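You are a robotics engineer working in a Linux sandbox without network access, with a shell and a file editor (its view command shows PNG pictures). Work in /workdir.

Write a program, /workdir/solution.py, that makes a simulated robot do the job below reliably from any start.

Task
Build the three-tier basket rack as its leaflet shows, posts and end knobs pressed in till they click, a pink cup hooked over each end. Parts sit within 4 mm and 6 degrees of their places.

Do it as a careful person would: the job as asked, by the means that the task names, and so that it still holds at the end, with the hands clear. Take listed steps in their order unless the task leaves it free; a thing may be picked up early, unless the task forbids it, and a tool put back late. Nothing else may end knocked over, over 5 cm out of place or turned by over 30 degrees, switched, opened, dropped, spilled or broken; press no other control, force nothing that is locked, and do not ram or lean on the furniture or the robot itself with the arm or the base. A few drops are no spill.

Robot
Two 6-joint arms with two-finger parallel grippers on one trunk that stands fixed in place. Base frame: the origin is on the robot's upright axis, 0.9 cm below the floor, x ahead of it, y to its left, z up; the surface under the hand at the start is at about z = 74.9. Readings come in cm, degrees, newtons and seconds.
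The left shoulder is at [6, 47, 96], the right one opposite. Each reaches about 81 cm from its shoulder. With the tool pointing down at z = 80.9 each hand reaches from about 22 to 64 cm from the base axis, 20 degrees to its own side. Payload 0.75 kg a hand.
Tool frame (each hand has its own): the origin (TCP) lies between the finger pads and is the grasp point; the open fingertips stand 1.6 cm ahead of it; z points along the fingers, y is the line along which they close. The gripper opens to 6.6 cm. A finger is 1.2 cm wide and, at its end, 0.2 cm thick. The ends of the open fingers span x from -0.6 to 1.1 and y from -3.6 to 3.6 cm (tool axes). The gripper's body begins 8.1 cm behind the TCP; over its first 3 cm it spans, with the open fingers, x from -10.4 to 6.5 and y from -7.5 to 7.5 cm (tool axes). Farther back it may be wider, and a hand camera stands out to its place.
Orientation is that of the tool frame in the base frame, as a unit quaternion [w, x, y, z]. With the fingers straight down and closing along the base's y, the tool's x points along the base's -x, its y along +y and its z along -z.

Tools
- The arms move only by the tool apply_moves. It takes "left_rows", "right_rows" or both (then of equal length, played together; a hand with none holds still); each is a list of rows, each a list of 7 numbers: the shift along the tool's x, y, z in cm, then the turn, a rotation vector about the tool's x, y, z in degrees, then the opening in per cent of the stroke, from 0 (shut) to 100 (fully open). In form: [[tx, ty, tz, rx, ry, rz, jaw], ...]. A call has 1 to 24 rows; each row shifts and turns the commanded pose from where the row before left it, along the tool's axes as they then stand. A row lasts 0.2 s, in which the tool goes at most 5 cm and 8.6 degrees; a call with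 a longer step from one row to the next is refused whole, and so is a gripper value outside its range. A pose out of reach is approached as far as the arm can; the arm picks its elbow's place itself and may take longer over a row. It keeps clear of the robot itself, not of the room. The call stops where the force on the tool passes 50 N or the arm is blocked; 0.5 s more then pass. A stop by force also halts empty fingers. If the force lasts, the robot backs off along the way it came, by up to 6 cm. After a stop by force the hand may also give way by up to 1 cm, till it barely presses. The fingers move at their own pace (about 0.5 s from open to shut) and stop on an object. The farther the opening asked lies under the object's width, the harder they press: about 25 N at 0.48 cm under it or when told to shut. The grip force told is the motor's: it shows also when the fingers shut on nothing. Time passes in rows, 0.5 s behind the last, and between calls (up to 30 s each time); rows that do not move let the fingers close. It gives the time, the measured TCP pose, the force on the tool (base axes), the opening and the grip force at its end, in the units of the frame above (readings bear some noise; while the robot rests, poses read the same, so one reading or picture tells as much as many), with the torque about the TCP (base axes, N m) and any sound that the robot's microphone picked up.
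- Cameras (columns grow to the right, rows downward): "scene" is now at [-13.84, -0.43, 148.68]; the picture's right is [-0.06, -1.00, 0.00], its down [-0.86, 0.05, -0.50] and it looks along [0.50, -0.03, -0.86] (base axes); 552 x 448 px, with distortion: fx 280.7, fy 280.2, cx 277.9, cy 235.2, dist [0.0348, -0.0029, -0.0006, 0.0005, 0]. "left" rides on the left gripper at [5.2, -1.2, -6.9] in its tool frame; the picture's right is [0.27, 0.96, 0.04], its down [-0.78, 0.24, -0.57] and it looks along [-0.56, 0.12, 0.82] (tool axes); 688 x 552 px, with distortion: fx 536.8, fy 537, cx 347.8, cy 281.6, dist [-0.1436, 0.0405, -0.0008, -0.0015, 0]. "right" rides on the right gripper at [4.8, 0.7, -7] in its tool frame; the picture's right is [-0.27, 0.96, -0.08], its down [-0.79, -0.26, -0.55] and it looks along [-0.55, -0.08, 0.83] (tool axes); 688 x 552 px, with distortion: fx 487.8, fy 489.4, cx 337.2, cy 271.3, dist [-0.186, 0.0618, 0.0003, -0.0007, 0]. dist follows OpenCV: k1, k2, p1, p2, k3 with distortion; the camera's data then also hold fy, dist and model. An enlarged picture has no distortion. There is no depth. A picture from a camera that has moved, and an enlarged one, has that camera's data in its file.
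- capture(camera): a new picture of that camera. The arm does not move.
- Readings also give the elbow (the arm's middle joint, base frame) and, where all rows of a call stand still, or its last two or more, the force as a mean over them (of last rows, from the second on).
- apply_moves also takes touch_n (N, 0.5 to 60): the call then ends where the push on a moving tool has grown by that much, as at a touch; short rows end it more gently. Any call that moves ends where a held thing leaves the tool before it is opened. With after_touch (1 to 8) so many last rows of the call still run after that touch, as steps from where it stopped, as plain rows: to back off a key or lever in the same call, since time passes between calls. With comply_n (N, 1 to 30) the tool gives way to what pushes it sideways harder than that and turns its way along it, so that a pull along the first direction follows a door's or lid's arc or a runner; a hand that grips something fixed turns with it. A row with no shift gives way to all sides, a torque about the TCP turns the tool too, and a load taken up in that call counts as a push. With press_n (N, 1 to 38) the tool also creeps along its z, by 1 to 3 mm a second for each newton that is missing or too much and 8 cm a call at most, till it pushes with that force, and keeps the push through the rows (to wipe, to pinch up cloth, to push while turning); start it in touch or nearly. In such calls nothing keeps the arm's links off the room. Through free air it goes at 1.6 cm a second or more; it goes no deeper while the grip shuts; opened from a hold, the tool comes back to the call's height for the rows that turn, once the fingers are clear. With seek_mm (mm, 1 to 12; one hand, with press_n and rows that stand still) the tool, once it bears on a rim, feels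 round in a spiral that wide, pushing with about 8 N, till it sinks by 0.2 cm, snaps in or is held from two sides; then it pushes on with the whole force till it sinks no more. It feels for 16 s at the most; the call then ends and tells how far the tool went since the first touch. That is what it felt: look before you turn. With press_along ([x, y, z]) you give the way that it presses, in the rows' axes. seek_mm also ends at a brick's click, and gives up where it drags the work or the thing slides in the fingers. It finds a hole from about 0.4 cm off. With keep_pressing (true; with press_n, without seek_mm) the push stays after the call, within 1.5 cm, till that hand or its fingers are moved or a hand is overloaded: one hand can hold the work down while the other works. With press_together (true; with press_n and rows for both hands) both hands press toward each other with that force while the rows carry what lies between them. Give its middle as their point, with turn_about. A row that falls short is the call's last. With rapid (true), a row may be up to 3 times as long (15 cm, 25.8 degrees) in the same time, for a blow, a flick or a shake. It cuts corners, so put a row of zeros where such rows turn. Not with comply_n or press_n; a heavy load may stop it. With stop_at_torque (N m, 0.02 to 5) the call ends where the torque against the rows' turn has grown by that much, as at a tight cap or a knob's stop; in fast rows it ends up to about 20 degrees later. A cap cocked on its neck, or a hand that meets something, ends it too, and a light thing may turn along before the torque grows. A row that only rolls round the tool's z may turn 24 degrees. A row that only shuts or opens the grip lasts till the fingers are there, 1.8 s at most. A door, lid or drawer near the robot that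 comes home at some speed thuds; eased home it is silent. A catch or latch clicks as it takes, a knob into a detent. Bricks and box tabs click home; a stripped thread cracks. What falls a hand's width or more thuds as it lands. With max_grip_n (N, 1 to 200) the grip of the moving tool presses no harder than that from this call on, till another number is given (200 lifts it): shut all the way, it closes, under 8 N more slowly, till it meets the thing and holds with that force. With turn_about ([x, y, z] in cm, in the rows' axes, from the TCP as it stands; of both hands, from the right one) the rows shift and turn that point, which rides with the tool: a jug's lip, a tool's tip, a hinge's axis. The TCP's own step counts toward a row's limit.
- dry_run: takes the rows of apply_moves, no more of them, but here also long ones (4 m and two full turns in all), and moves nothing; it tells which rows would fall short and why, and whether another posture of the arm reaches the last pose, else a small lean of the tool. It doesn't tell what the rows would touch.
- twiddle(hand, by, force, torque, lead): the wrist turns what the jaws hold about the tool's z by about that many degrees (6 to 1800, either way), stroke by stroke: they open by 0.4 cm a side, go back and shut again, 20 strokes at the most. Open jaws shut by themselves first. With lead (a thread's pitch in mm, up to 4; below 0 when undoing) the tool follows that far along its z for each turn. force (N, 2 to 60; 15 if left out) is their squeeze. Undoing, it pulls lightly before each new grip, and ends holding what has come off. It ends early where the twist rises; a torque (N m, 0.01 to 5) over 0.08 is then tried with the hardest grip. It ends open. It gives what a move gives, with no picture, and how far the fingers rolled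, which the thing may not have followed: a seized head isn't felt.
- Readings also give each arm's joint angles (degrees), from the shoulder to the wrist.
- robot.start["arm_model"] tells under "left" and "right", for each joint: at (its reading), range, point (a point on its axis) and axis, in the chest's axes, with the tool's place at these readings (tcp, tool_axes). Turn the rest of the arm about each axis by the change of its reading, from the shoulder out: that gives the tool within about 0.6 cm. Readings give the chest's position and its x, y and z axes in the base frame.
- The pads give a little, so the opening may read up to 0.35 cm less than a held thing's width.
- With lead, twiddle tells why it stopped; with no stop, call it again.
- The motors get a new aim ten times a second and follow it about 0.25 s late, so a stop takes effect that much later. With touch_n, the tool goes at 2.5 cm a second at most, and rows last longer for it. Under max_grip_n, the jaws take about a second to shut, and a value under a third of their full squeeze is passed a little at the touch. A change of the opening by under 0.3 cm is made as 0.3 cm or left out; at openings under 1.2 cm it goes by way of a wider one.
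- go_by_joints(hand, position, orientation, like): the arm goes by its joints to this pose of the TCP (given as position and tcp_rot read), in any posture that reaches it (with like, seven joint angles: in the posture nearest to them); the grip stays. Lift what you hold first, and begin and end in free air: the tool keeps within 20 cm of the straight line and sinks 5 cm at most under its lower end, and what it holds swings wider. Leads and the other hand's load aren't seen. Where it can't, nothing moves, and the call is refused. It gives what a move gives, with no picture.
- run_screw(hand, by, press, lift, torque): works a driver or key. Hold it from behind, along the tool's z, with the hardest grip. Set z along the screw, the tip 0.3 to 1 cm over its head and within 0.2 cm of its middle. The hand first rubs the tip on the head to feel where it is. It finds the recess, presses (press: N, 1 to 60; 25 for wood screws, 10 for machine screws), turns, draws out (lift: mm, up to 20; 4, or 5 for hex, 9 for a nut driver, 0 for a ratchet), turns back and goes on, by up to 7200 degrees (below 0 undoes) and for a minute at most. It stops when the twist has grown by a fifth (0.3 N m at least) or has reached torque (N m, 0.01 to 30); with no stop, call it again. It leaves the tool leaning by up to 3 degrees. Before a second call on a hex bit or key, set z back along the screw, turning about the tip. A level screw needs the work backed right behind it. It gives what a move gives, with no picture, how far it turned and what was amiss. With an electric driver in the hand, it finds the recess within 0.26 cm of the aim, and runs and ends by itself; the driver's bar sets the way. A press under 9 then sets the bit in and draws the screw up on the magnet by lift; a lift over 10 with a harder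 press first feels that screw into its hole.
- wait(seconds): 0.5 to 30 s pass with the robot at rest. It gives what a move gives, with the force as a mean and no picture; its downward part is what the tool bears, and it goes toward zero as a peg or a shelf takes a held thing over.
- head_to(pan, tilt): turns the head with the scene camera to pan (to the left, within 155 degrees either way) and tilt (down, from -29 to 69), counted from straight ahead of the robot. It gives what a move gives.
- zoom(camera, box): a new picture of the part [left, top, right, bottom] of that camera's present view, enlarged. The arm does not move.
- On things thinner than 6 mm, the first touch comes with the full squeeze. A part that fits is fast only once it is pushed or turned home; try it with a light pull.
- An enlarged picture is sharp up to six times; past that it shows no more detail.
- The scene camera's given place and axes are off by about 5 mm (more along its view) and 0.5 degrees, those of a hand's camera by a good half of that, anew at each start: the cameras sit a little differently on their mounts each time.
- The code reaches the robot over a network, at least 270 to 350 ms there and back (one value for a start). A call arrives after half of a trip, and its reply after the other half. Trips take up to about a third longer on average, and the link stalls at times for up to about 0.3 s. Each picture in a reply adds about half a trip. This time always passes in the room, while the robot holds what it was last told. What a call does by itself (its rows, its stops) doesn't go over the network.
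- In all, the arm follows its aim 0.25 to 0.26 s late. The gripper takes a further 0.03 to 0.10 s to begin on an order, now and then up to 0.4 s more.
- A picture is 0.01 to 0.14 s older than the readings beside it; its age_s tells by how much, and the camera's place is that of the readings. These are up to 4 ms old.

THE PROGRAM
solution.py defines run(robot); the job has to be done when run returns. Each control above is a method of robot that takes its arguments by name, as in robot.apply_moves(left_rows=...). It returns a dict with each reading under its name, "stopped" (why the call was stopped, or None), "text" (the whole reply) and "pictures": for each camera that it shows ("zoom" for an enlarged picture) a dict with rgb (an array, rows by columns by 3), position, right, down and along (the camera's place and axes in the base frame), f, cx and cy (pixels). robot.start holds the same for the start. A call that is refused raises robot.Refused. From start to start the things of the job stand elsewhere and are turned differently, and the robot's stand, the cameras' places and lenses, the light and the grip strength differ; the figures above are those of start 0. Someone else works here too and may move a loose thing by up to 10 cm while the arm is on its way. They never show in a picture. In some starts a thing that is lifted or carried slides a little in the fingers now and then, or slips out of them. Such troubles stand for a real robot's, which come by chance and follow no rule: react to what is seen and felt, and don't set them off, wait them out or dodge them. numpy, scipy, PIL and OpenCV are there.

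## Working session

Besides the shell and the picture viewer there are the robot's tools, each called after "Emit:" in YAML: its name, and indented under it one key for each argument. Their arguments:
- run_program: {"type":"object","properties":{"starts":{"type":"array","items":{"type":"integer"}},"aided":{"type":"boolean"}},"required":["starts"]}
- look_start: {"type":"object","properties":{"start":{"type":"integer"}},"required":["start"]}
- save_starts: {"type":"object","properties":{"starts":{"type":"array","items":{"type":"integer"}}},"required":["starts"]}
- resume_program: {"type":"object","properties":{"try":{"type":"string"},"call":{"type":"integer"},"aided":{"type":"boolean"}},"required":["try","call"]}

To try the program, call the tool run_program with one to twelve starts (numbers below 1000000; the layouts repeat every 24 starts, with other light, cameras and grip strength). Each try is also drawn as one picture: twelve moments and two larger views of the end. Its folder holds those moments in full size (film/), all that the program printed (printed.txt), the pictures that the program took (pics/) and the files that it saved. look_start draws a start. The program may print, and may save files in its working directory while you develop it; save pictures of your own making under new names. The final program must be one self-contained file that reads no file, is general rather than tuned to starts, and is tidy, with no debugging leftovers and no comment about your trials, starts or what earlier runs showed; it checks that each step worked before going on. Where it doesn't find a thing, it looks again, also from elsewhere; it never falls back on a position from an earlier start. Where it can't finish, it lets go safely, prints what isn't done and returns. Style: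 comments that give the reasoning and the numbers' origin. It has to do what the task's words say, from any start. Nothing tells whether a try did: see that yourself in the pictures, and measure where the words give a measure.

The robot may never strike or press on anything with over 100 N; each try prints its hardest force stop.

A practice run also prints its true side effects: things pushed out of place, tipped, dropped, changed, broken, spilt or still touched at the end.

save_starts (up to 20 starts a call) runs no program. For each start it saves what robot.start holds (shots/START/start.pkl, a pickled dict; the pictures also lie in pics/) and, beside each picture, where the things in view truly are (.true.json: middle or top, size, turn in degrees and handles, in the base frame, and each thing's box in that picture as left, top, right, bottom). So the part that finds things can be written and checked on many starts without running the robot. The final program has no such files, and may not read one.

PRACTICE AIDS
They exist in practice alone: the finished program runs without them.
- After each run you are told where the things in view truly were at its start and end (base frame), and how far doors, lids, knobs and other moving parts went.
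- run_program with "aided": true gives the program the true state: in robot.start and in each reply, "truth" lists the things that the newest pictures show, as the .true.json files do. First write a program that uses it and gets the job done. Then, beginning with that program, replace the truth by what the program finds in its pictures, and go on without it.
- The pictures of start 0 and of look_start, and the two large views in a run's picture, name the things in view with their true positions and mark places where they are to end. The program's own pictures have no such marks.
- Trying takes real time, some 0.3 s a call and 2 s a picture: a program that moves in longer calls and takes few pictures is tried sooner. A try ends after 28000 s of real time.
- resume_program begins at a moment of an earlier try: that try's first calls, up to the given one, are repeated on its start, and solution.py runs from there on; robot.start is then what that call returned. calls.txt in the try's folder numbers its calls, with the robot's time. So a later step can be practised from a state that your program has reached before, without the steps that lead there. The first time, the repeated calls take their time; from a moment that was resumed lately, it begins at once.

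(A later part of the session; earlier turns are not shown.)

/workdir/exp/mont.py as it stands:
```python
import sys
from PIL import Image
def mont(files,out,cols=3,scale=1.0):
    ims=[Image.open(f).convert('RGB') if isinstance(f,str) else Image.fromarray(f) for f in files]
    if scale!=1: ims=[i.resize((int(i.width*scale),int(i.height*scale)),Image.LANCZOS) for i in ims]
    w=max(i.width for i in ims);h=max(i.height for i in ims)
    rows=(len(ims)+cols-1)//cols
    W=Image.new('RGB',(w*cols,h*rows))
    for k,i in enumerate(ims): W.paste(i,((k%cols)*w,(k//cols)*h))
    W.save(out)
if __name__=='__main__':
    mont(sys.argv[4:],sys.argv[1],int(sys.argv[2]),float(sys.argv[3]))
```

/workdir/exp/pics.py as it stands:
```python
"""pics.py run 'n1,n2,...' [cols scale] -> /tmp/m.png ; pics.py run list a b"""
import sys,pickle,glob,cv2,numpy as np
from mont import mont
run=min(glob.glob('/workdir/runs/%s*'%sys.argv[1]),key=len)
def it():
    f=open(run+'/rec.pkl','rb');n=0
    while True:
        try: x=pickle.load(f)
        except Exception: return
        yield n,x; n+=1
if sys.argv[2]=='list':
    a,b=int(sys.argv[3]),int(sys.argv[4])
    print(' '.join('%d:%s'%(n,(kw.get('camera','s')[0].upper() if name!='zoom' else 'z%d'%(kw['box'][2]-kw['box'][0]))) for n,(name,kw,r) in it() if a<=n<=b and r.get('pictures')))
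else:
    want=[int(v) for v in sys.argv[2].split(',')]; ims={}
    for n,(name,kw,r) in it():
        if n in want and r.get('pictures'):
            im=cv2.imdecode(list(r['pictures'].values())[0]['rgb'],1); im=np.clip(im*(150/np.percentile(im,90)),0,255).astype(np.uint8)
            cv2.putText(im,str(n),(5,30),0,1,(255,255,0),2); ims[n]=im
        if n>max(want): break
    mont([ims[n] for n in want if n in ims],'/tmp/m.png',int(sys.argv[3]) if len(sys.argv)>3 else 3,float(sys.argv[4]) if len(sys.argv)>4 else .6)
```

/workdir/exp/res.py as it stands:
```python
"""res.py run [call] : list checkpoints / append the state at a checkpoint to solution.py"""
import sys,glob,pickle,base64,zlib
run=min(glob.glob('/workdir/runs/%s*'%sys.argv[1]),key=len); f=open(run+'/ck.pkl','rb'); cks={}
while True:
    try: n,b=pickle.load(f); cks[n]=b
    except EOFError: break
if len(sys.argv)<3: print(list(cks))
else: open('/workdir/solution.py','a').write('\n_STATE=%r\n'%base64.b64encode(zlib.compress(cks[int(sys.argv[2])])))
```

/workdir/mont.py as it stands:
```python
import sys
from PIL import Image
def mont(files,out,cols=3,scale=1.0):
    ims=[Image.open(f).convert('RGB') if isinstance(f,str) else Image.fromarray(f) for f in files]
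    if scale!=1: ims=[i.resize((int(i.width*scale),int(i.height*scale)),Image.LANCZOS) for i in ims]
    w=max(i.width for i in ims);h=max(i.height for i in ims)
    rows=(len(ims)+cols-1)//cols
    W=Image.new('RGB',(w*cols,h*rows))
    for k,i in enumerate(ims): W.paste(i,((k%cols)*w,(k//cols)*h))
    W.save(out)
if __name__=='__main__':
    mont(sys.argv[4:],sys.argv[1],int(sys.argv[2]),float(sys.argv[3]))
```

```bash
cd /workdir && cat src/70_building.py
```

```text
# ----------------------------------------------------------------------------
# Building the rack, step by step as the leaflet shows it.
# ----------------------------------------------------------------------------

# After the purple basket: what is fitted, and to which basket.
LEAFLET = [("divider", "purple"), ("long post", "purple"), ("green", "purple"), ("divider", "green"),
           ("short post", "green"), ("blue", "green"), ("knob", "blue"), ("cup", "blue")]
TRIES = 8
LIMITS = (0.3, 5)  # the task's 4 mm and 6 degrees, less what the cameras may be off by


def seats_for(kind, basket):
    s = basket.shape.scale
    if kind == "divider":
        # It stands on the floor, between two ribs on each long wall.
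        depth = Basket.DEPTH * s
        return [Seat(pose([x * s, 0, 1.9 * s - depth]) @ spun(90), basket, depth) for x in Basket.SLOTS]
    if kind == "cup":
        # Outside a short wall, which lies in the middle of the hook's gap.
        return [Seat(spun(end) @ pose([-12.65 * s, 0, -0.07 * s]), basket, 1.5 * s, -0.6 * X) for end in (0, 180)]
    if kind in Basket.COLOURS:
        posts = Pegged.LENGTHS["long post" if kind == "green" else "short post"]
        return [Seat(pose([0, 0, (posts + 4) * s]), basket, 1.4 * s)]
    return [Seat(pose(socket), basket, 1.4 * s) for socket in basket.shape.sockets]


def hooked(part, seat):
    """Whether the part is a cup that hangs on the seat's wall. Lifting it would pull the basket off its posts."""
    across, along, height = abs(gap(seat.world, part.world)[:3])
    return isinstance(part.shape, Cup) and seat.entry > 0 and across < 0.45 and along < 4 and height < 0.9


class Builder:
    def __init__(self, robot):
        self.link = Link(robot)
        self.bench = Bench(self.link)
        self.handler = Handler(self.bench)
        self.site, self.laid_out = None, []
        self.baskets = {}

    def build(self):
        self.bench.prepare()
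        self.site = self.choose_site()
        self.laid_out = [Seat(basket.T.copy()) for basket in self.bench.loose(*Basket.COLOURS)]
        self.persist(self.set_base)
        self.persist(self.make_room)
        self.assemble()

    def assemble(self):
        for _ in range(3):
            for kind, to in LEAFLET:
                while self.free_seats(kind, to):
                    self.persist(self.fit, kind, to)
                    self.persist(self.press_home, kind)
            self.persist(self.inspect)
            if not self.undone():
                return
        raise Setback("parts keep coming off the rack")

    def free_seats(self, kind, to):
        fitted = [t.world for t in self.bench.things if t.fitted and t.shape.kind == kind]
        return [seat for seat in seats_for(kind, self.baskets[to])
                if all(norm((seat.world - T)[:3, 3]) > 2 for T in fitted)]

    def undone(self):
        """How many parts of each kind are not yet in their places, or not clicked in."""
        done = [t.shape.kind for t in self.bench.things if t.fitted and (t.clicked or not isinstance(t.shape, Pegged))]
        return collections.Counter(KIT) - collections.Counter(done)

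    def persist(self, step, *arguments):
        for attempt in range(TRIES):
            try:
                if attempt:
                    self.recover()
                return step(*arguments)
            except Setback as setback:
                print(f"Setback: {setback}")
                self.bench.misgivings += [arm.tool.T for arm in self.bench.arms if not arm.at_home]
                if attempt == TRIES - 1:
                    raise

    def recover(self):
        self.free_hands()
        self.bench.look_around()

    def free_hands(self):
        """Sets down what the hands still hold, and draws them back."""
        bench, handler = self.bench, self.handler
        for arm in bench.arms:
            if arm.held and not handler.grips_on(arm, arm.held.shape):
                bench.lose(arm.held)
                arm.held = None
            if not arm.at_home:
                arm.resync()
                if not arm.held:
                    arm.play([], max(arm.opening, arm.width + 0.8), rest=3)
                arm.steer(handler.over(arm, arm.tool.T, 6))
            if arm.held:
                self.put_down(arm)
        bench.park()

    def put_down(self, arm):
        """Sets the held part on a rest, else back where it was, else on the table just as it is held."""
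        handler, part = self.handler, arm.held
        for seat in self.rests(part) + [part.origin] + self.on_strip(part, [(0.0, part.world[:3, :3])]):
            with contextlib.suppress(Setback):
                handler.bring(arm, seat)
                break
        else:
            raise Setback(f"there is no place to set the {part.shape.kind} down")
        try:
            handler.insert(arm, seat)
        except Setback:
            handler.lower(arm, seat)
        handler.let_go(arm)
        part.sunk = seat.entry > 0

    # --- the place for the rack

    def choose_site(self):
        """The rack is built on the bare strip before the mat: only there do both arms reach all of it."""
        bench, shape = self.bench, Basket("purple", self.bench.scale)

        def site_at(y):
            T = pose([0, y, bench.table + shape.height]) @ spun(90 + heading(bench.mat_edge[:3, 0]) / 2)
            outline = put(T, shape.points)
            nearest = max(bench.brink[0], bench.table_edge[0, 3] - 1) - outline[:, 0].min()
            farthest = -put(inv(bench.mat_edge), outline)[:, 0].max()
            # From 3.5 cm on the platform hides little; further room goes to the mat's side, where the hands work.
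            room = min(3.5, (farthest - nearest) / 2)
            # The arms work best about y = 2; the site goes toward the strip's wider end only where that is too narrow.
            return 1 / max(room, 0.01) + ((y - 2) / 10) ** 2, pose((nearest + room) * X) @ T

        site = min(map(site_at, range(-9, 7)), key=lambda pair: pair[0])[1]
        print('site', site[:3, 3], 'brink', bench.brink, 'gap', put(site, shape.points)[:, 0].min() - bench.brink[0])  # DEV
        return Seat(site)

    def vacant(self, part, seat):
        cloud = put(raised(seat.T, 2.5), part.shape.cloud)
        middle = put(seat.T, part.shape.middle)
        return self.bench.room(np.pad(cloud, ((0, 0), (0, 1))), [part]) > 1.4 and not any(
            norm(thing.middle - middle) < 5 for thing in self.bench.things if thing is not part)

    def on_strip(self, part, turns):
        """Vacant places beside the site for the part in each of the turns (cost, rotation), the best first."""
        bench, seats = self.bench, []
        rows = (0,) if isinstance(part.shape, Basket) else (-4, 1.5)
        for side, y, x in itertools.product((-1, 1), (26, 31.5, 37), rows):
            at = pose([*put(self.site.T, [side * y + 2 - self.site.T[1, 3], x, 0])[:2], bench.table])
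            crowded = sum(t.T[0, 3] < 36 and t.T[1, 3] * side > 20 for t in bench.loose(part.shape.kind)) >= 2
            seats += [Seat(at @ resting(part.shape, R), cost=cost + 0.6 * crowded + abs(y - 33) / 25)
                      for cost, R in turns]
        seats = [seat for seat in seats if put(inv(bench.mat_edge) @ seat.T, part.shape.points)[:, 0].max() < -0.5]
        return sorted((seat for seat in seats if self.vacant(part, seat)), key=lambda seat: seat.cost)

    def rests(self, part):
        """Places where a part can be set down for a while, and be taken again."""
        shape = part.shape
        if isinstance(shape, Cup):
            top, floor = self.baskets["blue"], -Basket.DEPTH * shape.scale
            return [Seat(raised(resting(shape, turn(Z * yaw)), floor), top) for yaw in range(0, 360, 90)]
        if isinstance(shape, Basket):
            return [seat for seat in self.laid_out if self.vacant(part, seat)] + self.on_strip(
                part, [(0.0, self.site.T[:3, :3])])
        if isinstance(shape, Pegged):
            lying = [(2.0, turn(Z * yaw) @ turn(96 * X)) for yaw in range(0, 360, 45)]
            return self.on_strip(part, [(0.0, np.eye(3))] + lying)
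        return []

    def make_room(self):
        """Sets aside the posts and knobs that lie on the site, or that the growing rack would shut off."""
        bench = self.bench
        for kind in ("knob", "short post", "long post"):
            baskets = {"purple": Thing(Basket("purple", bench.scale), self.site.T)}
            future = list(baskets.values())
            for earlier, to in itertools.takewhile(lambda step: step[0] != kind, LEAFLET):
                shape = shape_of(earlier, bench.scale)
                future += [Thing(shape, seat.world) for seat in seats_for(earlier, baskets[to])]
                baskets[earlier] = future[-1]
            outline = np.vstack([put(thing.T, thing.shape.points) for thing in future])
            local = put(inv(self.site.T), outline)
            rack = Convex(put(self.site.T, corners(*zip(local.min(0) - 0.7, local.max(0) + 0.7))))
            seats = seats_for(kind, baskets[dict(LEAFLET)[kind]])
            for part in sorted(bench.loose(kind), key=lambda t: t.middle[0]):
                distance = rack.distance(part.middle)
                if distance > 16:
                    continue
                if distance > 3:
                    plan = self.handler.plan(part, seats)
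                    bench.fences.append(rack)
                    shut_off = plan.arm is None or (
                        not any(self.handler.takings(part, lambda: 0.9)) if part.T[2, 2] > 0.9
                        else bench.clearance(plan.arm, raised(plan.pick, 3), plan.opening) < 0.5)
                    bench.fences.pop()
                    if not shut_off:
                        continue
                self.set_aside(part)

    def set_aside(self, part):
        if isinstance(part.shape, Divider):
            return self.hold_out(part)
        plan = self.handler.plan(part, self.rests(part))
        if plan.arm:
            self.carry(part, plan, (1.0, 8))
        return plan.arm is not None

    def hold_out(self, part):
        """Takes a fallen divider by its edges, and holds it out for the other hand to take by its faces."""
        bench, handler = self.bench, self.handler
        if part.sunk or any(arm.held for arm in bench.arms):
            return False
        part.shape = FlatDivider(bench.scale)
        normal = part.T[:3, 1] * np.sign(part.T[2, 1])
        if angle(normal, Z) < 7:
            part.expect(pose(part.middle, swing(normal, Z) @ part.T[:3, :3]))
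        plans = [plan for plan, _ in handler.takings(part, lambda: NO_PLAN.cost)]
        if not plans:
            return False
        plan = min(plans, key=lambda plan: plan.cost)
        arm = plan.arm
        handler.grasp(part, plan)
        handler.lift(arm)
        pictures = handler.look(arm, part)
        handler.follow_held(pictures, part)
        handler.tell_way_up(pictures, part)
        # Both hands lean toward each other by 45 degrees, midway between the arms and above all things.
        poses = [pose([x, 0, bench.table + 26], turn(yaw * Z) @ turn(-45 * arm.sign * X) @ turn(roll * Z) @ DOWN)
                 for x in (40, 46) for yaw in (0, -15, 15) for roll in (0, 180)]
        T = bench.best_pose(arm, [T for T in poses if (T @ part.T)[2, 2] > 0], STROKE)[1]
        if T is None:
            raise Setback("there is no room to hand the divider over")
        bench.travel(arm, T)
        handler.take_aim(arm, part.origin)
        bench.lose(part)
        bench.admit(Thing(Divider(bench.scale), part.world))
        return True

    def carry(self, part, plan, limits):
        """Tells whether the part has come to lie within limits (cm, degrees) of the plan's seat."""
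        handler, arm = self.handler, plan.arm
        self.bench.misgivings.append(plan.pick)
        handler.grasp(part, plan)
        if not hooked(part, plan.seat):
            handler.lift(arm)
            handler.bring(arm, plan.seat)
            handler.insert(arm, plan.seat)
        if hooked(part, plan.seat):
            handler.centre(arm, plan.seat)
        handler.let_go(arm)
        self.bench.misgivings.pop()
        return handler.sits(handler.look(arm, part, plan.seat.parent), part, plan.seat, limits)

    # --- the steps

    def on_rack(self, part):
        base = self.baskets.get("purple")
        return base is not None and not part.sunk and (abs(put(inv(base.T), part.middle)[:2]) < (11, 8)).all()

    def urgency(self, part):
        """First what lies or leans, then what may topple."""
        def slotted_with(other):
            """The stand's slots are 3.6 apart and hold dividers in line."""
            x, y, _, _, _, yaw = gap(part.T, nearest_like(part.shape, other.T, part.T))
            return abs(x) < 0.3 and abs(wrap(y, 3.6 * part.shape.scale)) < 0.3 and abs(yaw) < 1.2

        free = isinstance(part.shape, Divider) and sum(map(slotted_with, self.bench.loose("divider"))) < 2
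        return part.T[2, 2] < 0.9, free

    def choose(self, kind, seats):
        """A part of the kind and a plan for it; one that cannot get there in one go is set aside first."""
        for _ in range(4):
            parts = self.bench.loose(kind)
            if not parts:
                raise Setback(f"no {kind} is to be seen")
            # What lies amiss on the rack would be in the way of the other parts.
            parts = list(filter(self.on_rack, parts)) or parts
            for part, seat in itertools.product(parts, seats):
                if hooked(part, seat):
                    parts, seats = [part], [seat]
            # The seats are shared out among all the parts, so that the last one is not left with too hard a one.
            plans = [self.handler.plans(part, seats) for part in parts]
            pairs = zip(*linear_sum_assignment([[plan.cost ** 2 for plan in row] for row in plans]))
            options = [(parts[i], plans[i][j]) for i, j in pairs if plans[i][j].arm]
            if len(parts) > len(seats):
                options = [(part, plan) for part, row in zip(parts, plans) for plan in row if plan.arm]
            if options:
                return max(options, key=lambda option: (self.urgency(option[0]), -option[1].cost))
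            if not any(map(self.set_aside, parts)):
                break
        # What no grip takes may be no part at all, so the next search passes it over.
        for part in parts:
            self.bench.lose(part)
            self.bench.suspects.append(part.middle)
        raise Setback(f"no grip brings the {kind} to its place")

    def set_base(self):
        self.make_room()
        basket, plan = self.choose("purple", [self.site])
        if not self.carry(basket, plan, (1.5, 5)) or angle(basket.T[:3, 2], Z) > 1.5:
            # It may stand on something, which the next search has to see.
            if basket in self.bench.things:
                self.set_aside(basket)
            raise Setback("the purple basket does not stand flat on its site")
        basket.expect(pose(basket.T[:3, 3]) @ spun(heading(basket.T[:3, 0])), [1, 1, 1, 0.03, 0.03, 2])
        self.bench.park()
        sights = self.bench.sights([self.bench.head.zoom([basket])], [basket])
        locate(sights, 1.0)
        if support(sights) < 0.6:
            raise Setback("the purple basket is not seen on its site")
        self.bench.calibrate(sights, 3)
        self.bench.table = basket.T[2, 3] - basket.shape.height
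        basket.fitted = True
        self.baskets["purple"] = basket

    def fit(self, kind, to):
        part, plan = self.choose(kind, self.free_seats(kind, to))
        part.clicked = False
        if not self.carry(part, plan, LIMITS):
            raise Setback(f"the {kind} does not sit in its place")
        self.attach(part, plan.seat)

    def attach(self, part, seat):
        part.expect(nearest_like(part.shape, seat.T, inv(seat.parent.world) @ part.T))
        part.parent, part.fitted = seat.parent, True
        if isinstance(part.shape, Basket):
            self.baskets[part.shape.kind] = part

    def press_home(self, kind):
        """Presses the posts or knobs of a kind till as many have clicked as are fitted."""
        pegged = [t for t in self.bench.things if t.fitted and isinstance(t.shape, Pegged)]
        newest = [t for t in pegged if t.shape.kind == kind]
        for part in [t for t in newest if not t.clicked] or newest:
            part.clicked = self.link.clicks >= len(pegged) or self.handler.press(part) or part.clicked
            if not part.clicked:
                self.handler.find_rack(part.parent)
                raise Setback(f"the {kind} did not click")

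    def inspect(self):
        """Looks the rack over with the hands clear. The top tier lies right only if all under it does."""
        bench, top = self.bench, self.baskets["blue"]
        self.handler.find_rack(top)
        parts = [t for t in bench.things if t.parent is top]
        picture = bench.head.zoom(parts)
        for part in parts:
            seat = min(seats_for(part.shape.kind, top), key=lambda seat: norm((seat.T - part.T)[:3, 3]))
            part.expect(part.world)
            part.parent, part.fitted = None, False
            if self.handler.sits([picture], part, seat, LIMITS):
                self.attach(part, seat)
        bench.park()


def run(robot):
    builder = Builder(robot)
    try:
        builder.build()
        print("The rack is built.")
    except Setback as setback:
        with contextlib.suppress(Setback):
            builder.free_hands()
        undone = ", ".join(f"{kind} ({count})" for kind, count in builder.undone().items())
        print(f"Given up, since {setback}. Not fitted: {undone or 'nothing'}.")
```

```bash
cd /workdir && cat src/60_handling.py
```

```text
# ----------------------------------------------------------------------------
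# Handling: taking a part, setting it into a seat, and pressing it home.
# ----------------------------------------------------------------------------

Plan = collections.namedtuple("Plan", "cost arm pick opening seat")
NO_PLAN = Plan(6.0, None, None, None, None)
FREE_FORCE = 7.0  # what the joints' friction reads as, at most, while a hand goes down through free air


class Seat(Frame):
    """Where a part is to go, within the basket that carries it or in the world.

    entry is the height over the seat at which the part first meets it, and
    aside how far the part keeps off sideways (in the seat's axes) till then.
    """

    def __init__(self, T, parent=None, entry=0.0, aside=(0, 0, 0), cost=0.0):
        super().__init__(T, parent=parent)
        self.entry, self.aside, self.cost = entry, aside, cost


def likes(shape, T):
    """All poses in which the shape looks as it does in T."""
    return [T @ spun(degrees) for degrees in shape.turns]


def nearest_like(shape, T, near):
    if isinstance(shape, Pegged):
        return pose(T[:3, 3], swing(near[:3, 2], T[:3, 2]) @ near[:3, :3])
    return min(likes(shape, T), key=lambda like: norm(gap(near, like)[3:]))


def way_out(T):
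    """Upward, but square to the way the fingers close, so that they pass what lies between them."""
    return unit(Z - T[2, 1] * T[:3, 1])


def depth_in(part, T):
    """How far the tool has to go out from T for the fingertips to be 6 mm clear of the part."""
    return ((put(part.world, part.shape.points) - T[:3, 3]) @ way_out(T)).max() + 2.2


class Handler:
    def __init__(self, bench):
        self.bench, self.link = bench, bench.link

    def takings(self, part, bound):
        """Ways to take a part, each with its grip, that cost less than what bound() tells at the time."""
        bench, shape = self.bench, part.shape
        for grip_cost, grip in sorted(shape.grips(), key=lambda pair: pair[0]):
            for arm in (arm for arm in bench.arms if grip_cost < bound() and not arm.held):
                picks = [T @ grip for T in likes(shape, part.world)]
                best = NO_PLAN._replace(cost=bound())
                for spare in (2.0, 1.3, 0.8):
                    cost, pick = bench.best_pose(arm, picks, shape.girth + spare, bound=best.cost - grip_cost - 0.01,
                                                 taking=part)
                    if pick is not None:
                        best = Plan(grip_cost + cost, arm, pick, shape.girth + spare, None)
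                if best.arm:
                    yield best, grip

    def plans(self, part, seats):
        """For each seat, the easiest arm and grip that take the part and bring it there."""
        best = [NO_PLAN] * len(seats)
        # A way that is much harder than the easiest is as good as none.
        for taking, grip in self.takings(part, lambda: min(max(p.cost for p in best), min(p.cost for p in best) + 2)):
            for k, seat in enumerate(seats):
                spent = taking.cost + seat.cost
                cost, place = self.place_pose(taking.arm, part, grip, seat, best[k].cost - spent)
                if place is not None:
                    best[k] = taking._replace(cost=spent + cost, seat=seat)
        return best

    def plan(self, part, seats):
        return min(self.plans(part, seats), key=lambda plan: plan.cost) if seats else NO_PLAN

    def place_pose(self, arm, part, grip, seat, bound=np.inf):
        poses = [T @ grip for T in likes(part.shape, seat.world)] if bound > 0 else []
        return self.bench.best_pose(arm, poses, part.shape.girth + 0.9, [part], bound, seat.entry + 2)

    # --- looking

    def look(self, arm, *things):
        return [arm.picture(), self.bench.head.zoom([thing for thing in things if thing])]

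    def follow_held(self, pictures, part):
        """Fits a held part in the fingers; tells whether it is seen there."""
        # The pads centre and square a part across them; along them it may slide and swing.
        M = np.kron(np.eye(2), part.T[:3, :3].T)
        M[:3, 3:] = part.T[:3, :3].T @ np.radians(np.cross(np.eye(3), part.T[:3, 3]).T)
        best, before = (0.55, None), part.T
        downward = unit(-part.parent.T[2, :3] * [1, 0, 1])
        # Views of a divider's edge alone tell nothing about that.
        edge_on = isinstance(part.shape, Divider) and all(
            abs(unit(put(inv(part.world), picture.world[:3, 3]))[1]) < 0.25 for picture in pictures)
        for slack, slide in ((1, 0), (4, 0), (3, 1.5))[:1 if edge_on else 3]:
            spread = slack * np.array([0.03, 0.08, 0.03, 1.5, 0.2, 1.5] if edge_on else [0.3, 0.08, 0.3, 1.5, 3, 1.5])
            part.expect(pose(slide * downward) @ before, M @ np.diag(spread ** 2) @ M.T)
            sights = self.bench.sights(pictures, [part])
            locate(sights, 1 + slack / 2)
            print('   held', gap(part.prior, part.T), [(round(s.support, 2), s.count) for s in sights])  # DEV
            best = max(best, (support(sights) - 0.02 * slack, part.T), key=lambda fit: fit[0])
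            if best[0] > 0.72:
                break
        part.expect(before if best[1] is None else best[1])
        return best[1] is not None

    def tell_way_up(self, pictures, divider):
        """A fallen divider's lower edge is told by its cut corners."""
        def match(T):
            divider.expect(T, [0.05, 0.05, 0.05, 0.3, 0.3, 0.3])
            sights = self.bench.sights(pictures, [divider])
            refine(sights, (2.5, 2.5))
            print('   way up', support(sights))  # DEV
            return support(sights)

        divider.expect(max(divider.T, divider.T @ pose(R=turn(180 * Y)), key=match))

    def follow_rack(self, pictures, top):
        """Fits the rack, which slides a little as it is worked on, by its top basket; tells whether that is seen."""
        if top is None:
            return True
        root = top.chain()[-1]
        root.expect(root.T, [0.3, 0.3, 0.02, 0.03, 0.03, 1.5])
        sights = self.bench.sights(pictures, [top])
        locate(sights, 1.5, enough=0.8)
        print('   rack', gap(root.prior, root.T)[[0, 1, 5]], [(round(s.support, 2), s.count) for s in sights])  # DEV
        seen = support(sights) > 0.6 and sum(sight.count for sight in sights) > 80
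        root.expect(root.T if seen else root.prior)
        return seen

    # --- taking

    def grasp(self, part, plan):
        """Looks at the part again from just above, and shuts the fingers on it."""
        bench, arm, shape = self.bench, plan.arm, part.shape
        print(f'TAKE {part.shape.kind} t={self.link.state["time"]} {arm.side} cost {plan.cost:.2f} open {plan.opening:.1f} tilt {angle(plan.pick[:3, 2], -Z):.0f}', part.middle, '->', plan.seat and plan.seat.world[:3, 3], arm.joints(plan.pick).round())  # DEV
        grip = inv(part.world) @ plan.pick
        clear = depth_in(part, plan.pick)
        bench.travel(arm, self.over(arm, plan.pick, clear + 5), plan.opening)
        arm.steer(self.over(arm, plan.pick, clear + 1))
        self.look_at_resting(arm, part)
        pick = nearest_like(shape, part.T, plan.pick @ inv(grip)) @ grip
        if bench.clearance(arm, pick, plan.opening) < -0.1:
            raise Setback(f"there is no room to take the {shape.kind} as it lies")
        up = way_out(pick)
        arm.steer(pose((clear - 0.2) * up) @ pick)
        # Each step sideways also lets the arm sink a little, so the last ones aim a shade too high.
        for height in (clear / 2, 0.7, 0.25, 0.08, 0.03):
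            if arm.force[2] > FREE_FORCE + 9:
                break
            miss = swing(up, Z) @ (arm.tool.T - pick)[:3, 3]
            if norm(miss[:2]) > (0.15 if miss[2] > -0.05 else 0.3) or miss[2] > 0.15:
                arm.steer(pose(min(height, miss[2]) * up) @ pick)
        print('   at pick', (arm.tool.T - pick)[:3, 3], gap(pick, arm.tool.T)[3:], arm.force)  # DEV
        if norm((arm.tool.T - pick)[:3, 3]) > 0.6:
            raise Setback(f"the fingers do not get round the {shape.kind}")
        if isinstance(shape, FlatDivider):
            self.touch_down(arm, pick)
        arm.play([], 0, rest=3)
        print('   shut', arm.width, round(shape.girth, 2))  # DEV
        if not self.grips_on(arm, shape):
            raise Setback(f"the fingers missed the {shape.kind}")
        part.origin = Seat(part.T, entry=1.5 * part.sunk)
        part.expect(inv(arm.tool.T) @ part.T)
        part.parent, part.sunk, arm.held = arm.tool, False, part
        for other in bench.arms:
            if other is not arm and other.held:
                self.let_go(other)

    @staticmethod
    def touch_down(arm, T):
        """A plate of 3 mm is thinner than heights are known, so the fingertips feel for what it lies on."""
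        for _ in range(7):
            height = arm.tool.T[2, 3] - T[2, 3]
            arm.steer(raised(T, height - 0.25))
            print('     touch', (arm.tool.T - T)[:3, 3], arm.force)  # DEV
            if arm.tool.T[2, 3] - T[2, 3] > height - 0.12 and arm.force[2] > FREE_FORCE + 6:
                break

    def look_at_resting(self, arm, part):
        bench = self.bench
        mates = [t for t in bench.loose() if t.sunk and part.sunk and type(t.shape) is type(part.shape)
                 and t is not part and norm(t.middle - part.middle) < 18]
        pictures = self.look(arm, part, *mates)
        for thing in [part] + mates:
            loosen(thing, 0.4)
            sights = bench.sights(pictures, [thing])
            locate(sights, 1.0, tries=6 if thing is part else 2)
            seen = support(sights) > (0.6 if thing is part else 0.75)
            if thing is part: print('   seen', thing.middle - put(thing.prior, thing.shape.middle), gap(thing.prior, thing.T)[3:], [(round(s.support, 2), s.count) for s in sights])  # DEV
            thing.expect(thing.T if seen else thing.prior)
            if thing is part and not seen:
                bench.lose(part)
                raise Setback(f"the {part.shape.kind} is not where it was")

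    @staticmethod
    def grips_on(arm, shape):
        """The pads give by up to 3.5 mm, by less on thin walls."""
        return max(0.25 * shape.girth, shape.girth - 0.45) < arm.width < shape.girth + 0.45

    @staticmethod
    def over(arm, T, height):
        """T drawn out by height, or as far as the arm reaches."""
        while height > 0 and arm.stretch(arm.reading_for(pose(height * way_out(T)) @ T)) > WRIST_REACH:
            height -= 0.5
        return pose(height * way_out(T)) @ T

    def lift(self, arm):
        start, shape = arm.tool.T, arm.held.shape
        arm.steer(raised(start, 2.0), pace=0.4)
        print('   lifted', (arm.tool.T - start)[:3, 3], gap(start, arm.tool.T)[3:], arm.force)  # DEV
        arm.steer(self.over(arm, start, 7.0))
        if not self.grips_on(arm, shape):
            raise Setback(f"the {shape.kind} slipped out of the fingers")

    # --- placing

    def seat_pose(self, arm, seat, height=0.0, aside=False):
        """The tool's pose with the held part so high over its seat."""
        part = arm.held
        target = nearest_like(part.shape, seat.world @ pose(np.multiply(seat.aside, aside)), part.world)
        return raised(target, height) @ inv(part.T)

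    def misfit(self, arm, seat):
        """How far sideways the held part's lowest points lie off their places, and how high it is."""
        part = arm.held
        target = nearest_like(part.shape, seat.world, part.world)
        heights = put(target, part.shape.points)[:, 2]
        feet = part.shape.points[heights < heights.min() + 0.3]
        off = put(part.world, feet) - put(target, feet)
        return norm(off[:, :2], axis=1).max(), off[:, 2].mean(), feet.mean(0)

    def approach(self, arm, seat, height):
        """Steers the held part's foot to a height over the seat; a slight lean is left alone."""
        goal = self.seat_pose(arm, seat, height)
        foot = put(arm.held.T, self.misfit(arm, seat)[2])
        lean = np.clip(gap(goal, arm.tool.T)[3:], -0.25, 0.25)
        arm.steer(goal @ pose(foot, turn(lean)) @ pose(-foot), pace=0.5)

    def bring(self, arm, seat):
        """Carries the held part to a little over its seat."""
        part = arm.held
        place = self.place_pose(arm, part, inv(part.T), seat)[1]
        if place is None:
            raise Setback(f"the {part.shape.kind} cannot be set in as it is held")
        self.bench.travel(arm, self.over(arm, pose(seat.world[:3, :3] @ seat.aside * 4) @ place, seat.entry + 5))

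    def take_aim(self, arm, seat):
        """Looks at the held part and at the rack; if that has gone, it searches for it and comes back."""
        for searched in (False, True):
            pictures = self.look(arm, arm.held, seat.parent)
            if not self.grips_on(arm, arm.held.shape) or not self.follow_held(pictures, arm.held):
                raise Setback(f"the {arm.held.shape.kind} is not seen in the fingers")
            if self.follow_rack(pictures, seat.parent) or searched:
                return
            here = inv(seat.world) @ arm.tool.T
            arm.steer(self.over(arm, arm.tool.T, 4))
            self.bench.travel(arm, arm.home)
            self.find_rack(seat.parent)
            self.bench.travel(arm, self.over(arm, seat.world @ here, 4))
            arm.steer(seat.world @ here)

    def show_face(self, arm, seat):
        """Over its slot a divider is edge-on to both cameras, so the wrist rolls it round to see how it is held."""
        bench, hover = self.bench, self.over(arm, self.seat_pose(arm, seat), seat.entry + 5)
        T = bench.best_pose(arm, [hover @ spun(-75), hover @ spun(75)], arm.width, lift=-2)[1]
        if T is not None:
            arm.steer(hover)
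            bench.travel(arm, T)
            self.follow_held(self.look(arm, arm.held), arm.held)
            bench.travel(arm, hover)

    def find_rack(self, top):
        """Searches for the rack by its top basket."""
        bench, root = self.bench, top.chain()[-1]
        bench.park()
        if self.follow_rack([bench.head.zoom([top])], top):
            return
        foot = top.world[2, 3] - top.shape.height
        found, _ = next(bench.head.search(bench.head.overview(), top.shape, list, CELLS, lambda *_: foot), (None, 0))
        if not found:
            raise Setback("the rack is not seen")
        T = nearest_like(top.shape, found.T, top.world) @ inv(top.world) @ root.T
        root.expect(pose([*T[:2, 3], root.T[2, 3]]) @ spun(heading(T[:3, 0])))

    def insert(self, arm, seat):
        """Lowers the held part into its seat; where it lands on a rim, it lifts it and aims anew."""
        part = arm.held
        tolerance = 0.3 if not seat.entry else 0.16 if isinstance(part.shape, (Basket, Cup)) else 0.09
        self.take_aim(arm, seat)
        for attempt in range(6):
            if isinstance(part.shape, Divider):
                self.show_face(arm, seat)
            arm.steer(self.seat_pose(arm, seat, seat.entry + 1.3, aside=True))
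            if seat.entry or attempt:
                self.take_aim(arm, seat)
            for step in range(7):
                off, height, _ = self.misfit(arm, seat)
                aimed = off < tolerance and height < seat.entry + 0.65 or height < seat.entry + 0.1
                if step and aimed or arm.force[2] > FREE_FORCE + 6:
                    break
                self.approach(arm, seat, min(seat.entry + (0.4 if step else 0.75), height - 0.06))
            print('   aligned', step, np.round(self.misfit(arm, seat)[:2], 2), round(arm.lead, 2), arm.force)  # DEV
            if self.lower(arm, seat):
                return
            height = max(seat.entry, self.misfit(arm, seat)[1])
            arm.steer(self.seat_pose(arm, seat, height + 2.3), pace=0.5)
        raise Setback(f"the {part.shape.kind} does not go into its seat")

    def lower(self, arm, seat):
        """Goes down till the part bears on something with a few newtons; tells whether it is in its seat then."""
        # After a step upward the friction has yet to turn round, which is no touch.
        free_lead, free_force = min(arm.lead, 0.8), np.clip(arm.force[2], FREE_FORCE / 2, FREE_FORCE)
        height = self.misfit(arm, seat)[1]
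        for _ in range(20):
            inside, aim = height < seat.entry - 0.4, arm.aim
            step = np.clip(height - 0.15, 0.3, 1.0) if inside else 0.45 if seat.entry else 0.35
            self.approach(arm, seat, height - step)
            before, height = height, self.misfit(arm, seat)[1]
            push = arm.force[2] - free_force
            print('     down', np.round(self.misfit(arm, seat)[:2], 2), round(arm.lead - free_lead, 2), round(push, 1), self.link.clicks)  # DEV
            if before - height < step / 2 and (push > 4 or free_lead - arm.lead > 1.8) or push > 16:
                # The hand would lurch down if it let go under load.
                if push > 10:
                    arm.play(between(arm.aim, aim, 1.0))
                break
            # A seat that guides the part lets it drop the last bit by itself; pushing would only shift the rack.
            if height < (0.27 if seat.entry else -1.0):
                break
        return height < 0.7

    def centre(self, arm, seat):
        """Nothing guides a hooked cup along its wall, so it is slid till it is seen in the middle."""
        for _ in range(4):
            pictures = self.look(arm, arm.held, seat.parent)
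            if not (self.follow_held(pictures, arm.held) and self.follow_rack(pictures, seat.parent)):
                break
            off, height = gap(seat.world, arm.held.world)[1:3]
            print('   centre', round(off, 2), round(height, 2))  # DEV
            if abs(off) < 0.17:
                break
            arm.steer(pose(max(0.3 - height, 0) * Z - off * seat.world[:3, 1]) @ arm.tool.T, pace=0.4)

    def let_go(self, arm):
        """Opens as far as there is room, and rises clear of the part."""
        bench, start, part = self.bench, arm.tool.T, arm.held
        widths = [part.shape.girth + spare for spare in (2.0, 1.4, 0.9)]
        rooms = [bench.clearance(arm, start, width, far=0.3) for width in widths]
        arm.play([], next(w for w, room in zip(widths, rooms) if room > rooms[-1] - 0.05), rest=3)
        part.expect(part.world)
        part.parent = arm.held = None
        clear = depth_in(part, start)
        arm.steer(self.over(arm, start, clear), pace=0.7)
        arm.steer(self.over(arm, start, clear + 3))

    def sits(self, pictures, part, seat, limits):
        """Whether the part lies within limits (cm, degrees) of its seat; if it seems not to, other views decide."""
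        def off():
            error = gap(nearest_like(part.shape, seat.world, part.world), part.world)
            # The cameras look down and tell heights least well, and no part can lie below its seat.
            return np.array([norm([*error[:2], max(error[2] - 0.15, 0)]), norm(error[3:])])

        bench, released = self.bench, part.T
        self.follow_rack(pictures, seat.parent)
        # A seat that guides the part has most likely taken it; else it lies about where it was let go.
        for guided in (True, False)[not seat.entry:]:
            if guided:
                part.expect(nearest_like(part.shape, seat.world, released), [0.12, 0.12, 0.15, 1, 1, 1])
            else:
                loosen(part, 0.3)
            sights = bench.sights(pictures, [part])
            locate(sights, 1.0)
            print('   seated', guided, gap(nearest_like(part.shape, seat.world, part.world), part.world), [(round(s.support, 2), s.count) for s in sights])  # DEV
            seen = support(sights) > (0.72 if guided else 0.6)
            part.expect(part.T if seen else released)
            if seen and (off() <= limits).all():
                return True
        if not bench.study(part, pictures[-1]):
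            bench.lose(part)
            return False
        return (off() <= limits).all()

    # --- pressing

    def press(self, part):
        """Presses a post or knob in with shut fingertips, harder step by step; tells whether it clicked.

        Fingers that hold it would slide down onto the socket, and might pull it out again.
        """
        bench, top = self.bench, put(part.world, [0, 0, part.shape.points[:, 2].max()])
        tips = pose([0.5, 0, 1.85])  # where the shut fingers touch
        poses = [pose(top, turn(Z * yaw) @ turn(Y * tilt) @ DOWN) @ inv(tips)
                 for tilt in (0, -10, 10) for yaw in range(0, 360, 15)]
        options = [(*bench.best_pose(arm, some, 0, [part]), extra + 0.2 * arm.at_home, arm)
                   for arm in bench.arms for extra, some in ((0, poses[:24]), (0.4, poses[24:]))]
        _, T, _, arm = min(options, key=lambda option: option[0] + option[2])
        if T is None:
            raise Setback(f"the {part.shape.kind} cannot be reached")
        bench.travel(arm, raised(T, 4), 0)
        clicks = self.link.clicks
        for height in (1.2, 0.5, 0.3, 0.2):
            if norm((arm.tool.T - T)[:2, 3]) > 0.1 or (arm.tool.T - T)[2, 3] > 0.7:
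                arm.steer(raised(T, height))
        aim = arm.aim
        print('   PRESS', arm.side, arm.joints(T).round(), (arm.tool.T - T)[:3, 3])  # DEV
        arm.steer(raised(T, -0.3), pace=0.4)
        # Push fits take up to 28 N. The robot stops at 50 N, and friction adds to what it reads.
        for _ in range(14):
            miss = (arm.tool.T - T)[:3, 3]
            if self.link.clicks > clicks or arm.force[2] > 39 or norm(arm.force) > 43 or norm(miss) > 0.8:
                break
            back = arm.tool.T @ nudge(0.6 * gap(arm.tool.T, T))
            arm.steer(raised(back, arm.tool.T[2, 3] - back[2, 3]), push=4.5)
            print('     press', (arm.tool.T - T)[:3, 3], round(arm.lead, 2), arm.force, self.link.clicks)  # DEV
        arm.play(between(arm.aim, aim, 1.0))
        arm.steer(raised(T, 4))
        if self.link.clicks <= clicks:
            bench.misgivings.append(T)
        return self.link.clicks > clicks
```

```bash
cd /workdir && exp/lg 021_start25 715 830 | cut -c1-170
```

```text
 718 PRESS right [52. 28. 66. 0. 86. 112.] [-0.21 0.06 0.04]
 720 press [-0.01 0.07 -0.05] -0.63 [0.7 2.7 7.6] 8
 722 TAKE blue t=1346.4 right cost 2.12 open 2.3 tilt 32 [74.89 -28.11 77.51] -> [28.6 1.11 98.67] [21. 59. 52. 9. 38. -17.]
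 726 seen [-0.12 -0.06 -0.06] [0.02 0.15 -0.11] [(0.73, 97), (0.77, 197)]
 732 at pick [-0.01 0.05 -0.04] [0.28 0.03 -0.24] [-1. -0.4 3.9]
 733 shut 0.23 0.29
 734 lifted [-0.15 -0.13 1.52] [-0.32 0.77 0.24] [-1.3 -0.3 -10.]
 739 held [-0.07 0.06 -0.22 0.13 -0.82 0.13] [(0.27, 26), (0.94, 373)]
 739 rack [-0.01 -0.01 -0.05] [(0.55, 124)]
 740 tight route -2.5 [1.67, -4.99]
 740 Setback: there is no clear way for the right arm
 745 held [0.04 -0.02 0.13 -0.62 1.44 -1.01] [(0.24, 29), (0.73, 149)]
 745 held [0.04 -0.14 -0.03 -0.32 -2.1 2.14] [(0.0, 14), (0.7, 145)]
 745 held [-0.43 -0.6 0.97 -0.6 -0.13 -0.17] [(0.3, 36), (0.71, 146)]
 748 aligned 2 [0.11 0.47] 0.75 [-2.7 -0.6 3.6]
 749 down [0.15 0.17] -0.01 0.7 8
 750 down [0.24 -0.05] -0.15 -0.3 8
 751 down [0.21 -0.21] -0.47 1.5 8
 752 down [0.12 -0.25] -0.75 3.9 8
 753 down [0.17 -0.24] -0.95 5.4 8
 763 TAKE blue t=1418.2 right cost 2.57 open 2.3 tilt 32 [74.86 -28.14 77.19] -> [28.6 1.11 98.67] [21. 59. 52. 10. 37. -17.]
 767 seen [-0.22 0.07 0.54] [0.32 1.36 -0.39] [(0.66, 116), (0.69, 179)]
 773 at pick [-0.02 -0.13 -0.01] [0.12 0.07 0.18] [2.8 1.8 5.2]
 774 shut 0.23 0.29
 775 lifted [-0.18 -0.05 1.3] [-0.17 0.67 0.29] [22. 7.9 -9.5]
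 780 held [-0.17 -0. -0.33 -0.19 -1.01 0.31] [(0.23, 30), (0.92, 373)]
 780 rack [-0.01 -0.01 -0.07] [(0.55, 120)]
 781 tight route -2.5 [1.23, -4.99]
 781 Setback: there is no clear way for the right arm
 786 held [-0.03 -0.11 -0.09 -0.15 0.7 -0.69] [(0.27, 36), (0.72, 148)]
 786 held [-0.2 -0.3 -0.3 -0.08 0.52 -0.82] [(0.37, 37), (0.71, 150)]
 786 held [-0.14 -0.24 1.24 -0.15 0.47 -0.65] [(0.36, 37), (0.71, 150)]
 789 aligned 2 [0.15 0.46] 0.54 [5.9 3. 4.]
 790 down [0.2 0.02] 0.22 -0.2 8
 791 down [0.12 -0.32] 0.38 0.9 8
 792 down [0.15 -0.35] 0.07 1.7 8
 793 down [0.27 -0.3] -0.74 2.5 8
 794 down [0.28 -0.32] -0.39 4.4 8
 804 TAKE blue t=1491.3 right cost 2.73 open 2.3 tilt 25 [75. -28.01 77.13] -> [28.6 1.11 98.67] [21. 58. 52. 6. 45. 166.]
 808 seen [-0.07 0.07 0.33] [0.37 -0.3 0.51] [(0.97, 66), (0.72, 183)]
 813 at pick [-0.03 -0.08 -0.12] [0.1 -0.24 0.33] [-2.5 -0.1 4.8]
 814 shut 1.35 0.29
 814 Setback: the fingers missed the blue
 823 TAKE blue t=1520.1 right cost 3.12 open 2.3 tilt 32 [74.94 -27.94 77.45] -> [28.6 1.11 98.67] [21. 59. 52. 10. 38. -18.]
 827 seen [-0.29 -0.04 0.27] [0.28 1.37 -1.19] [(0.74, 104), (0.67, 180)]
```

```bash
cd /workdir && cat exp/core.py; python3 exp/pics.py 021_start25 list 735 742; python3 exp/pics.py 021_start25 list 805 815; python3 exp/res.py 021_start25 | tail -20
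```

```text
import glob,pickle,json,sys,time
exec(compile(''.join(open(f).read() for f in sorted(glob.glob('/workdir/src/*.py'))),'SRC','exec'))
from mont import mont
np.set_printoptions(precision=2,suppress=True,linewidth=170,legacy="1.25")
def R_of(q): return Rotation.from_quat([q[1],q[2],q[3],q[0]]).as_matrix()
def overlay(sights,crop=False,k=1):
    pic=sights[0].picture; im=np.clip(pic.rgb*1.3,0,255).astype(np.uint8); o=np.zeros(2)
    if crop:
        uv=np.vstack([s.uv for s in sights]); c=(uv.min(0)+uv.max(0))/2; w=np.ptp(uv,axis=0).max()/2+15; k=crop/(2*w); o=c-w
        im=cv2.warpAffine(im,np.c_[k*np.eye(2),-k*o],(crop,crop),flags=cv2.INTER_CUBIC)
    for s in sights:
        if not len(s.points): continue
        m=s.misses()[0]; uv=pic.pixels(put(s.thing.world,s.points))
        for p,r,w in zip((uv-o)*k,m,s.weight): cv2.circle(im,tuple(np.round(p*16).astype(int)),16,(0,255,0) if abs(r)<1.3 and w>0 else (255,0,0),-1,cv2.LINE_AA,4)
    return im
def fit_params(make,g,sights,reaches,sig=.3,fixed=()):
    """joint fit of shape params and frames. make(g,sight)->shape"""
    keys=[k for k in g if k not in fixed]; g0=dict(g); g=dict(g)
    for reach in reaches:
        frames=[]
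        for s in sights:
            s.thing.shape=make(g,s); s.snap(reach)
            frames+=[f for f in dict.fromkeys(s.thing.chain()+s.picture.chain()) if f.info is not None and f not in frames]
        n=len(keys); slots={f:slice(n+6*i,n+6*i+6) for i,f in enumerate(frames)}
        A=np.zeros((n+6*len(frames),)*2);b=np.zeros(len(A)); A[:n,:n]=np.eye(n)/sig**2; b[:n]=[(g0[k]-g[k])/sig**2 for k in keys]
        for f,sl in slots.items(): A[sl,sl]=f.info; b[sl]=f.info@gap(f.T,f.prior)
        data=[]
        for s in sights:
            if not len(s.points): continue
            miss,world,slope=s.misses(); J=np.zeros((len(miss),len(b))); W=s.thing.world; eye=put(inv(W),s.picture.world[:3,3])
            P0,T0,N0=s.thing.shape.edges(eye); i0=norm(s.points[:,None]-P0,axis=2).argmin(1)
            for i,k in enumerate(keys):
                P,T,N=make({**g,k:g[k]+.02},s).edges(eye); j=(norm(s.points[:,None]-P,axis=2)+norm(N0[i0][:,None]-N,axis=2)).argmin(1)
                d=P[j]-s.points; d-=T[j]*(d*T[j]).sum(1)[:,None]
                J[:,i]=np.clip(((d@W[:3,:3].T)*slope).sum(1)/.02,-1.5*norm(slope,axis=1),1.5*norm(slope,axis=1))
            for sign,chain in((1,s.thing.chain()),(-1,s.picture.chain())):
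                for f in chain:
                    if f in slots:
                        W=f.world; J[:,slots[f]]+=sign*np.c_[slope@W[:3,:3],np.radians(np.cross(world-W[:3,3],slope))@W[:3,:3]]
            data.append((J,miss,s.weight))
        J,miss,w0=[np.concatenate(x) for x in zip(*data)]; st=np.zeros(len(b))
        for _ in range(3):
            w=w0/(1+((miss+J@st)/(.6*reach))**2)**2; st=np.linalg.solve(A+J.T@(J*w[:,None]),b-J.T@(miss*w))
        for i,k in enumerate(keys): g[k]+=st[i]
        for f,sl in slots.items(): f.T=f.T@nudge(st[sl])
    for s in sights: s.thing.shape=make(g,s)
    print({k:round(float(v),3) for k,v in g.items()},'med',np.median(abs(miss+J@st)).round(2))
    return g
def load(run):
    out=[];f=open(run+'/rec.pkl','rb')
    while True:
        try: out.append(pickle.load(f))
        except Exception: return out
def data(r):
    p=dict(list(r['pictures'].values())[0] if 'pictures' in r else r); p['rgb']=cv2.imdecode(p['rgb'],1); return p
def full(r):
    r=dict(r)
    if r.get('pictures'): r['pictures']={k:data(p) for k,p in r['pictures'].items()}
    return r
def last(k=1): return sorted(glob.glob('/workdir/runs/*'))[-k]
import io
class _U(pickle.Unpickler):
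    def persistent_load(s,p): return globals().get(p[1]) if p[0]=='g' else None
def rundir(r): return sorted(glob.glob('/workdir/runs/%s*'%r),key=lambda p:-len(p))[-1]
def ck(run,n=None):
    """the last checkpoint at or before call n"""
    f=open(rundir(run)+'/ck.pkl','rb'); best=None
    while True:
        try: k,b=pickle.load(f)
        except EOFError: break
        if n is None or k<=n: best=(k,b)
    print('checkpoint',best[0]); return renew(_U(io.BytesIO(best[1])).load())
def replies(run,ns):
    f=open(rundir(run)+'/rec.pkl','rb'); out={}
    for n in range(max(ns)+1):
        x=pickle.load(f)
        if n in ns: out[n]=full(x[2])
    return [out[n] for n in ns]
def at(b,run,ns):
    """pictures of calls ns, with the builder's arms set to the last readings before the last of them"""
    f=open(rundir(run)+'/rec.pkl','rb'); out=[]; B=b.bench
    for n in range(max(ns)+1):
        x=pickle.load(f)[2]
        if 'left_position' in x: b.link.state=x
        if n in ns and x.get('pictures'):
            k,p=list(full(x)['pictures'].items())[0]
            a={'left':B.arms[0],'right':B.arms[1]}.get(k)
            out.append(Picture(p,a.camera,a.grey) if a else Picture(p,B.head.view,B.head.grey))
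    for a in B.arms: a.refresh()
    return out

def renew(b):
    B=b.bench
    for t in B.things: t.shape=shape_of(t.shape.kind,B.scale)
    for a in B.arms: a.body.shape.pieces=tuple(a.body.shape.pieces); a.refresh(); a.__dict__.setdefault('forearm',Shape('forearm',1.0,[lathe([(3.5,0),(3.5,FOREARM)])],[]))
    B.__dict__.setdefault('suspects',[]); B.__dict__.setdefault('deck',Thing(Shape('platform',1.0,[corners((-38,0),(-70,70),(-4,0))],[]),pose(BRINK))); b.__dict__.setdefault('laid_out',[]); return b
def aims(b,run,n0,n1):
    """advance the arms' aims by the rows of calls n0+1..n1"""
    f=open(rundir(run)+'/rec.pkl','rb')
    for n in range(n1+1):
        name,kw,x=pickle.load(f)
        for a in b.bench.arms:
            if n>n0:
                for r in kw.get(a.side+'_rows',[]): a.aim=a.aim@nudge(np.array(r[:6]))

def first_state(run):
    """builder at the first checkpoint, and its first survey picture (arms parked)"""
    k,_=pickle.load(open(rundir(run)+'/ck.pkl','rb'))
    with contextlib.redirect_stdout(io.StringIO()): b=ck(run,k)
    f=open(rundir(run)+'/rec.pkl','rb'); tiles=[]
    while len(tiles)<6:
        name,kw,x=pickle.load(f)
        if 'left_position' in x: b.link.state=x
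        tiles=tiles+[x] if name=='zoom' and kw['box'][2]-kw['box'][0]==138 else []
    for a in b.bench.arms: a.refresh(); a.aim=a.home
    b.bench.head.hues=dict(HUES)
    return b,b.bench.head.join([full(x)['pictures']['zoom'] for x in tiles])
738:R 739:z143
807:R 808:z92
[78, 211, 250, 287, 326, 377, 421, 466, 495, 532, 571, 609, 645, 683, 722, 740, 763, 781, 804, 814, 823, 841, 865, 874, 883, 900, 925, 935, 944]
```

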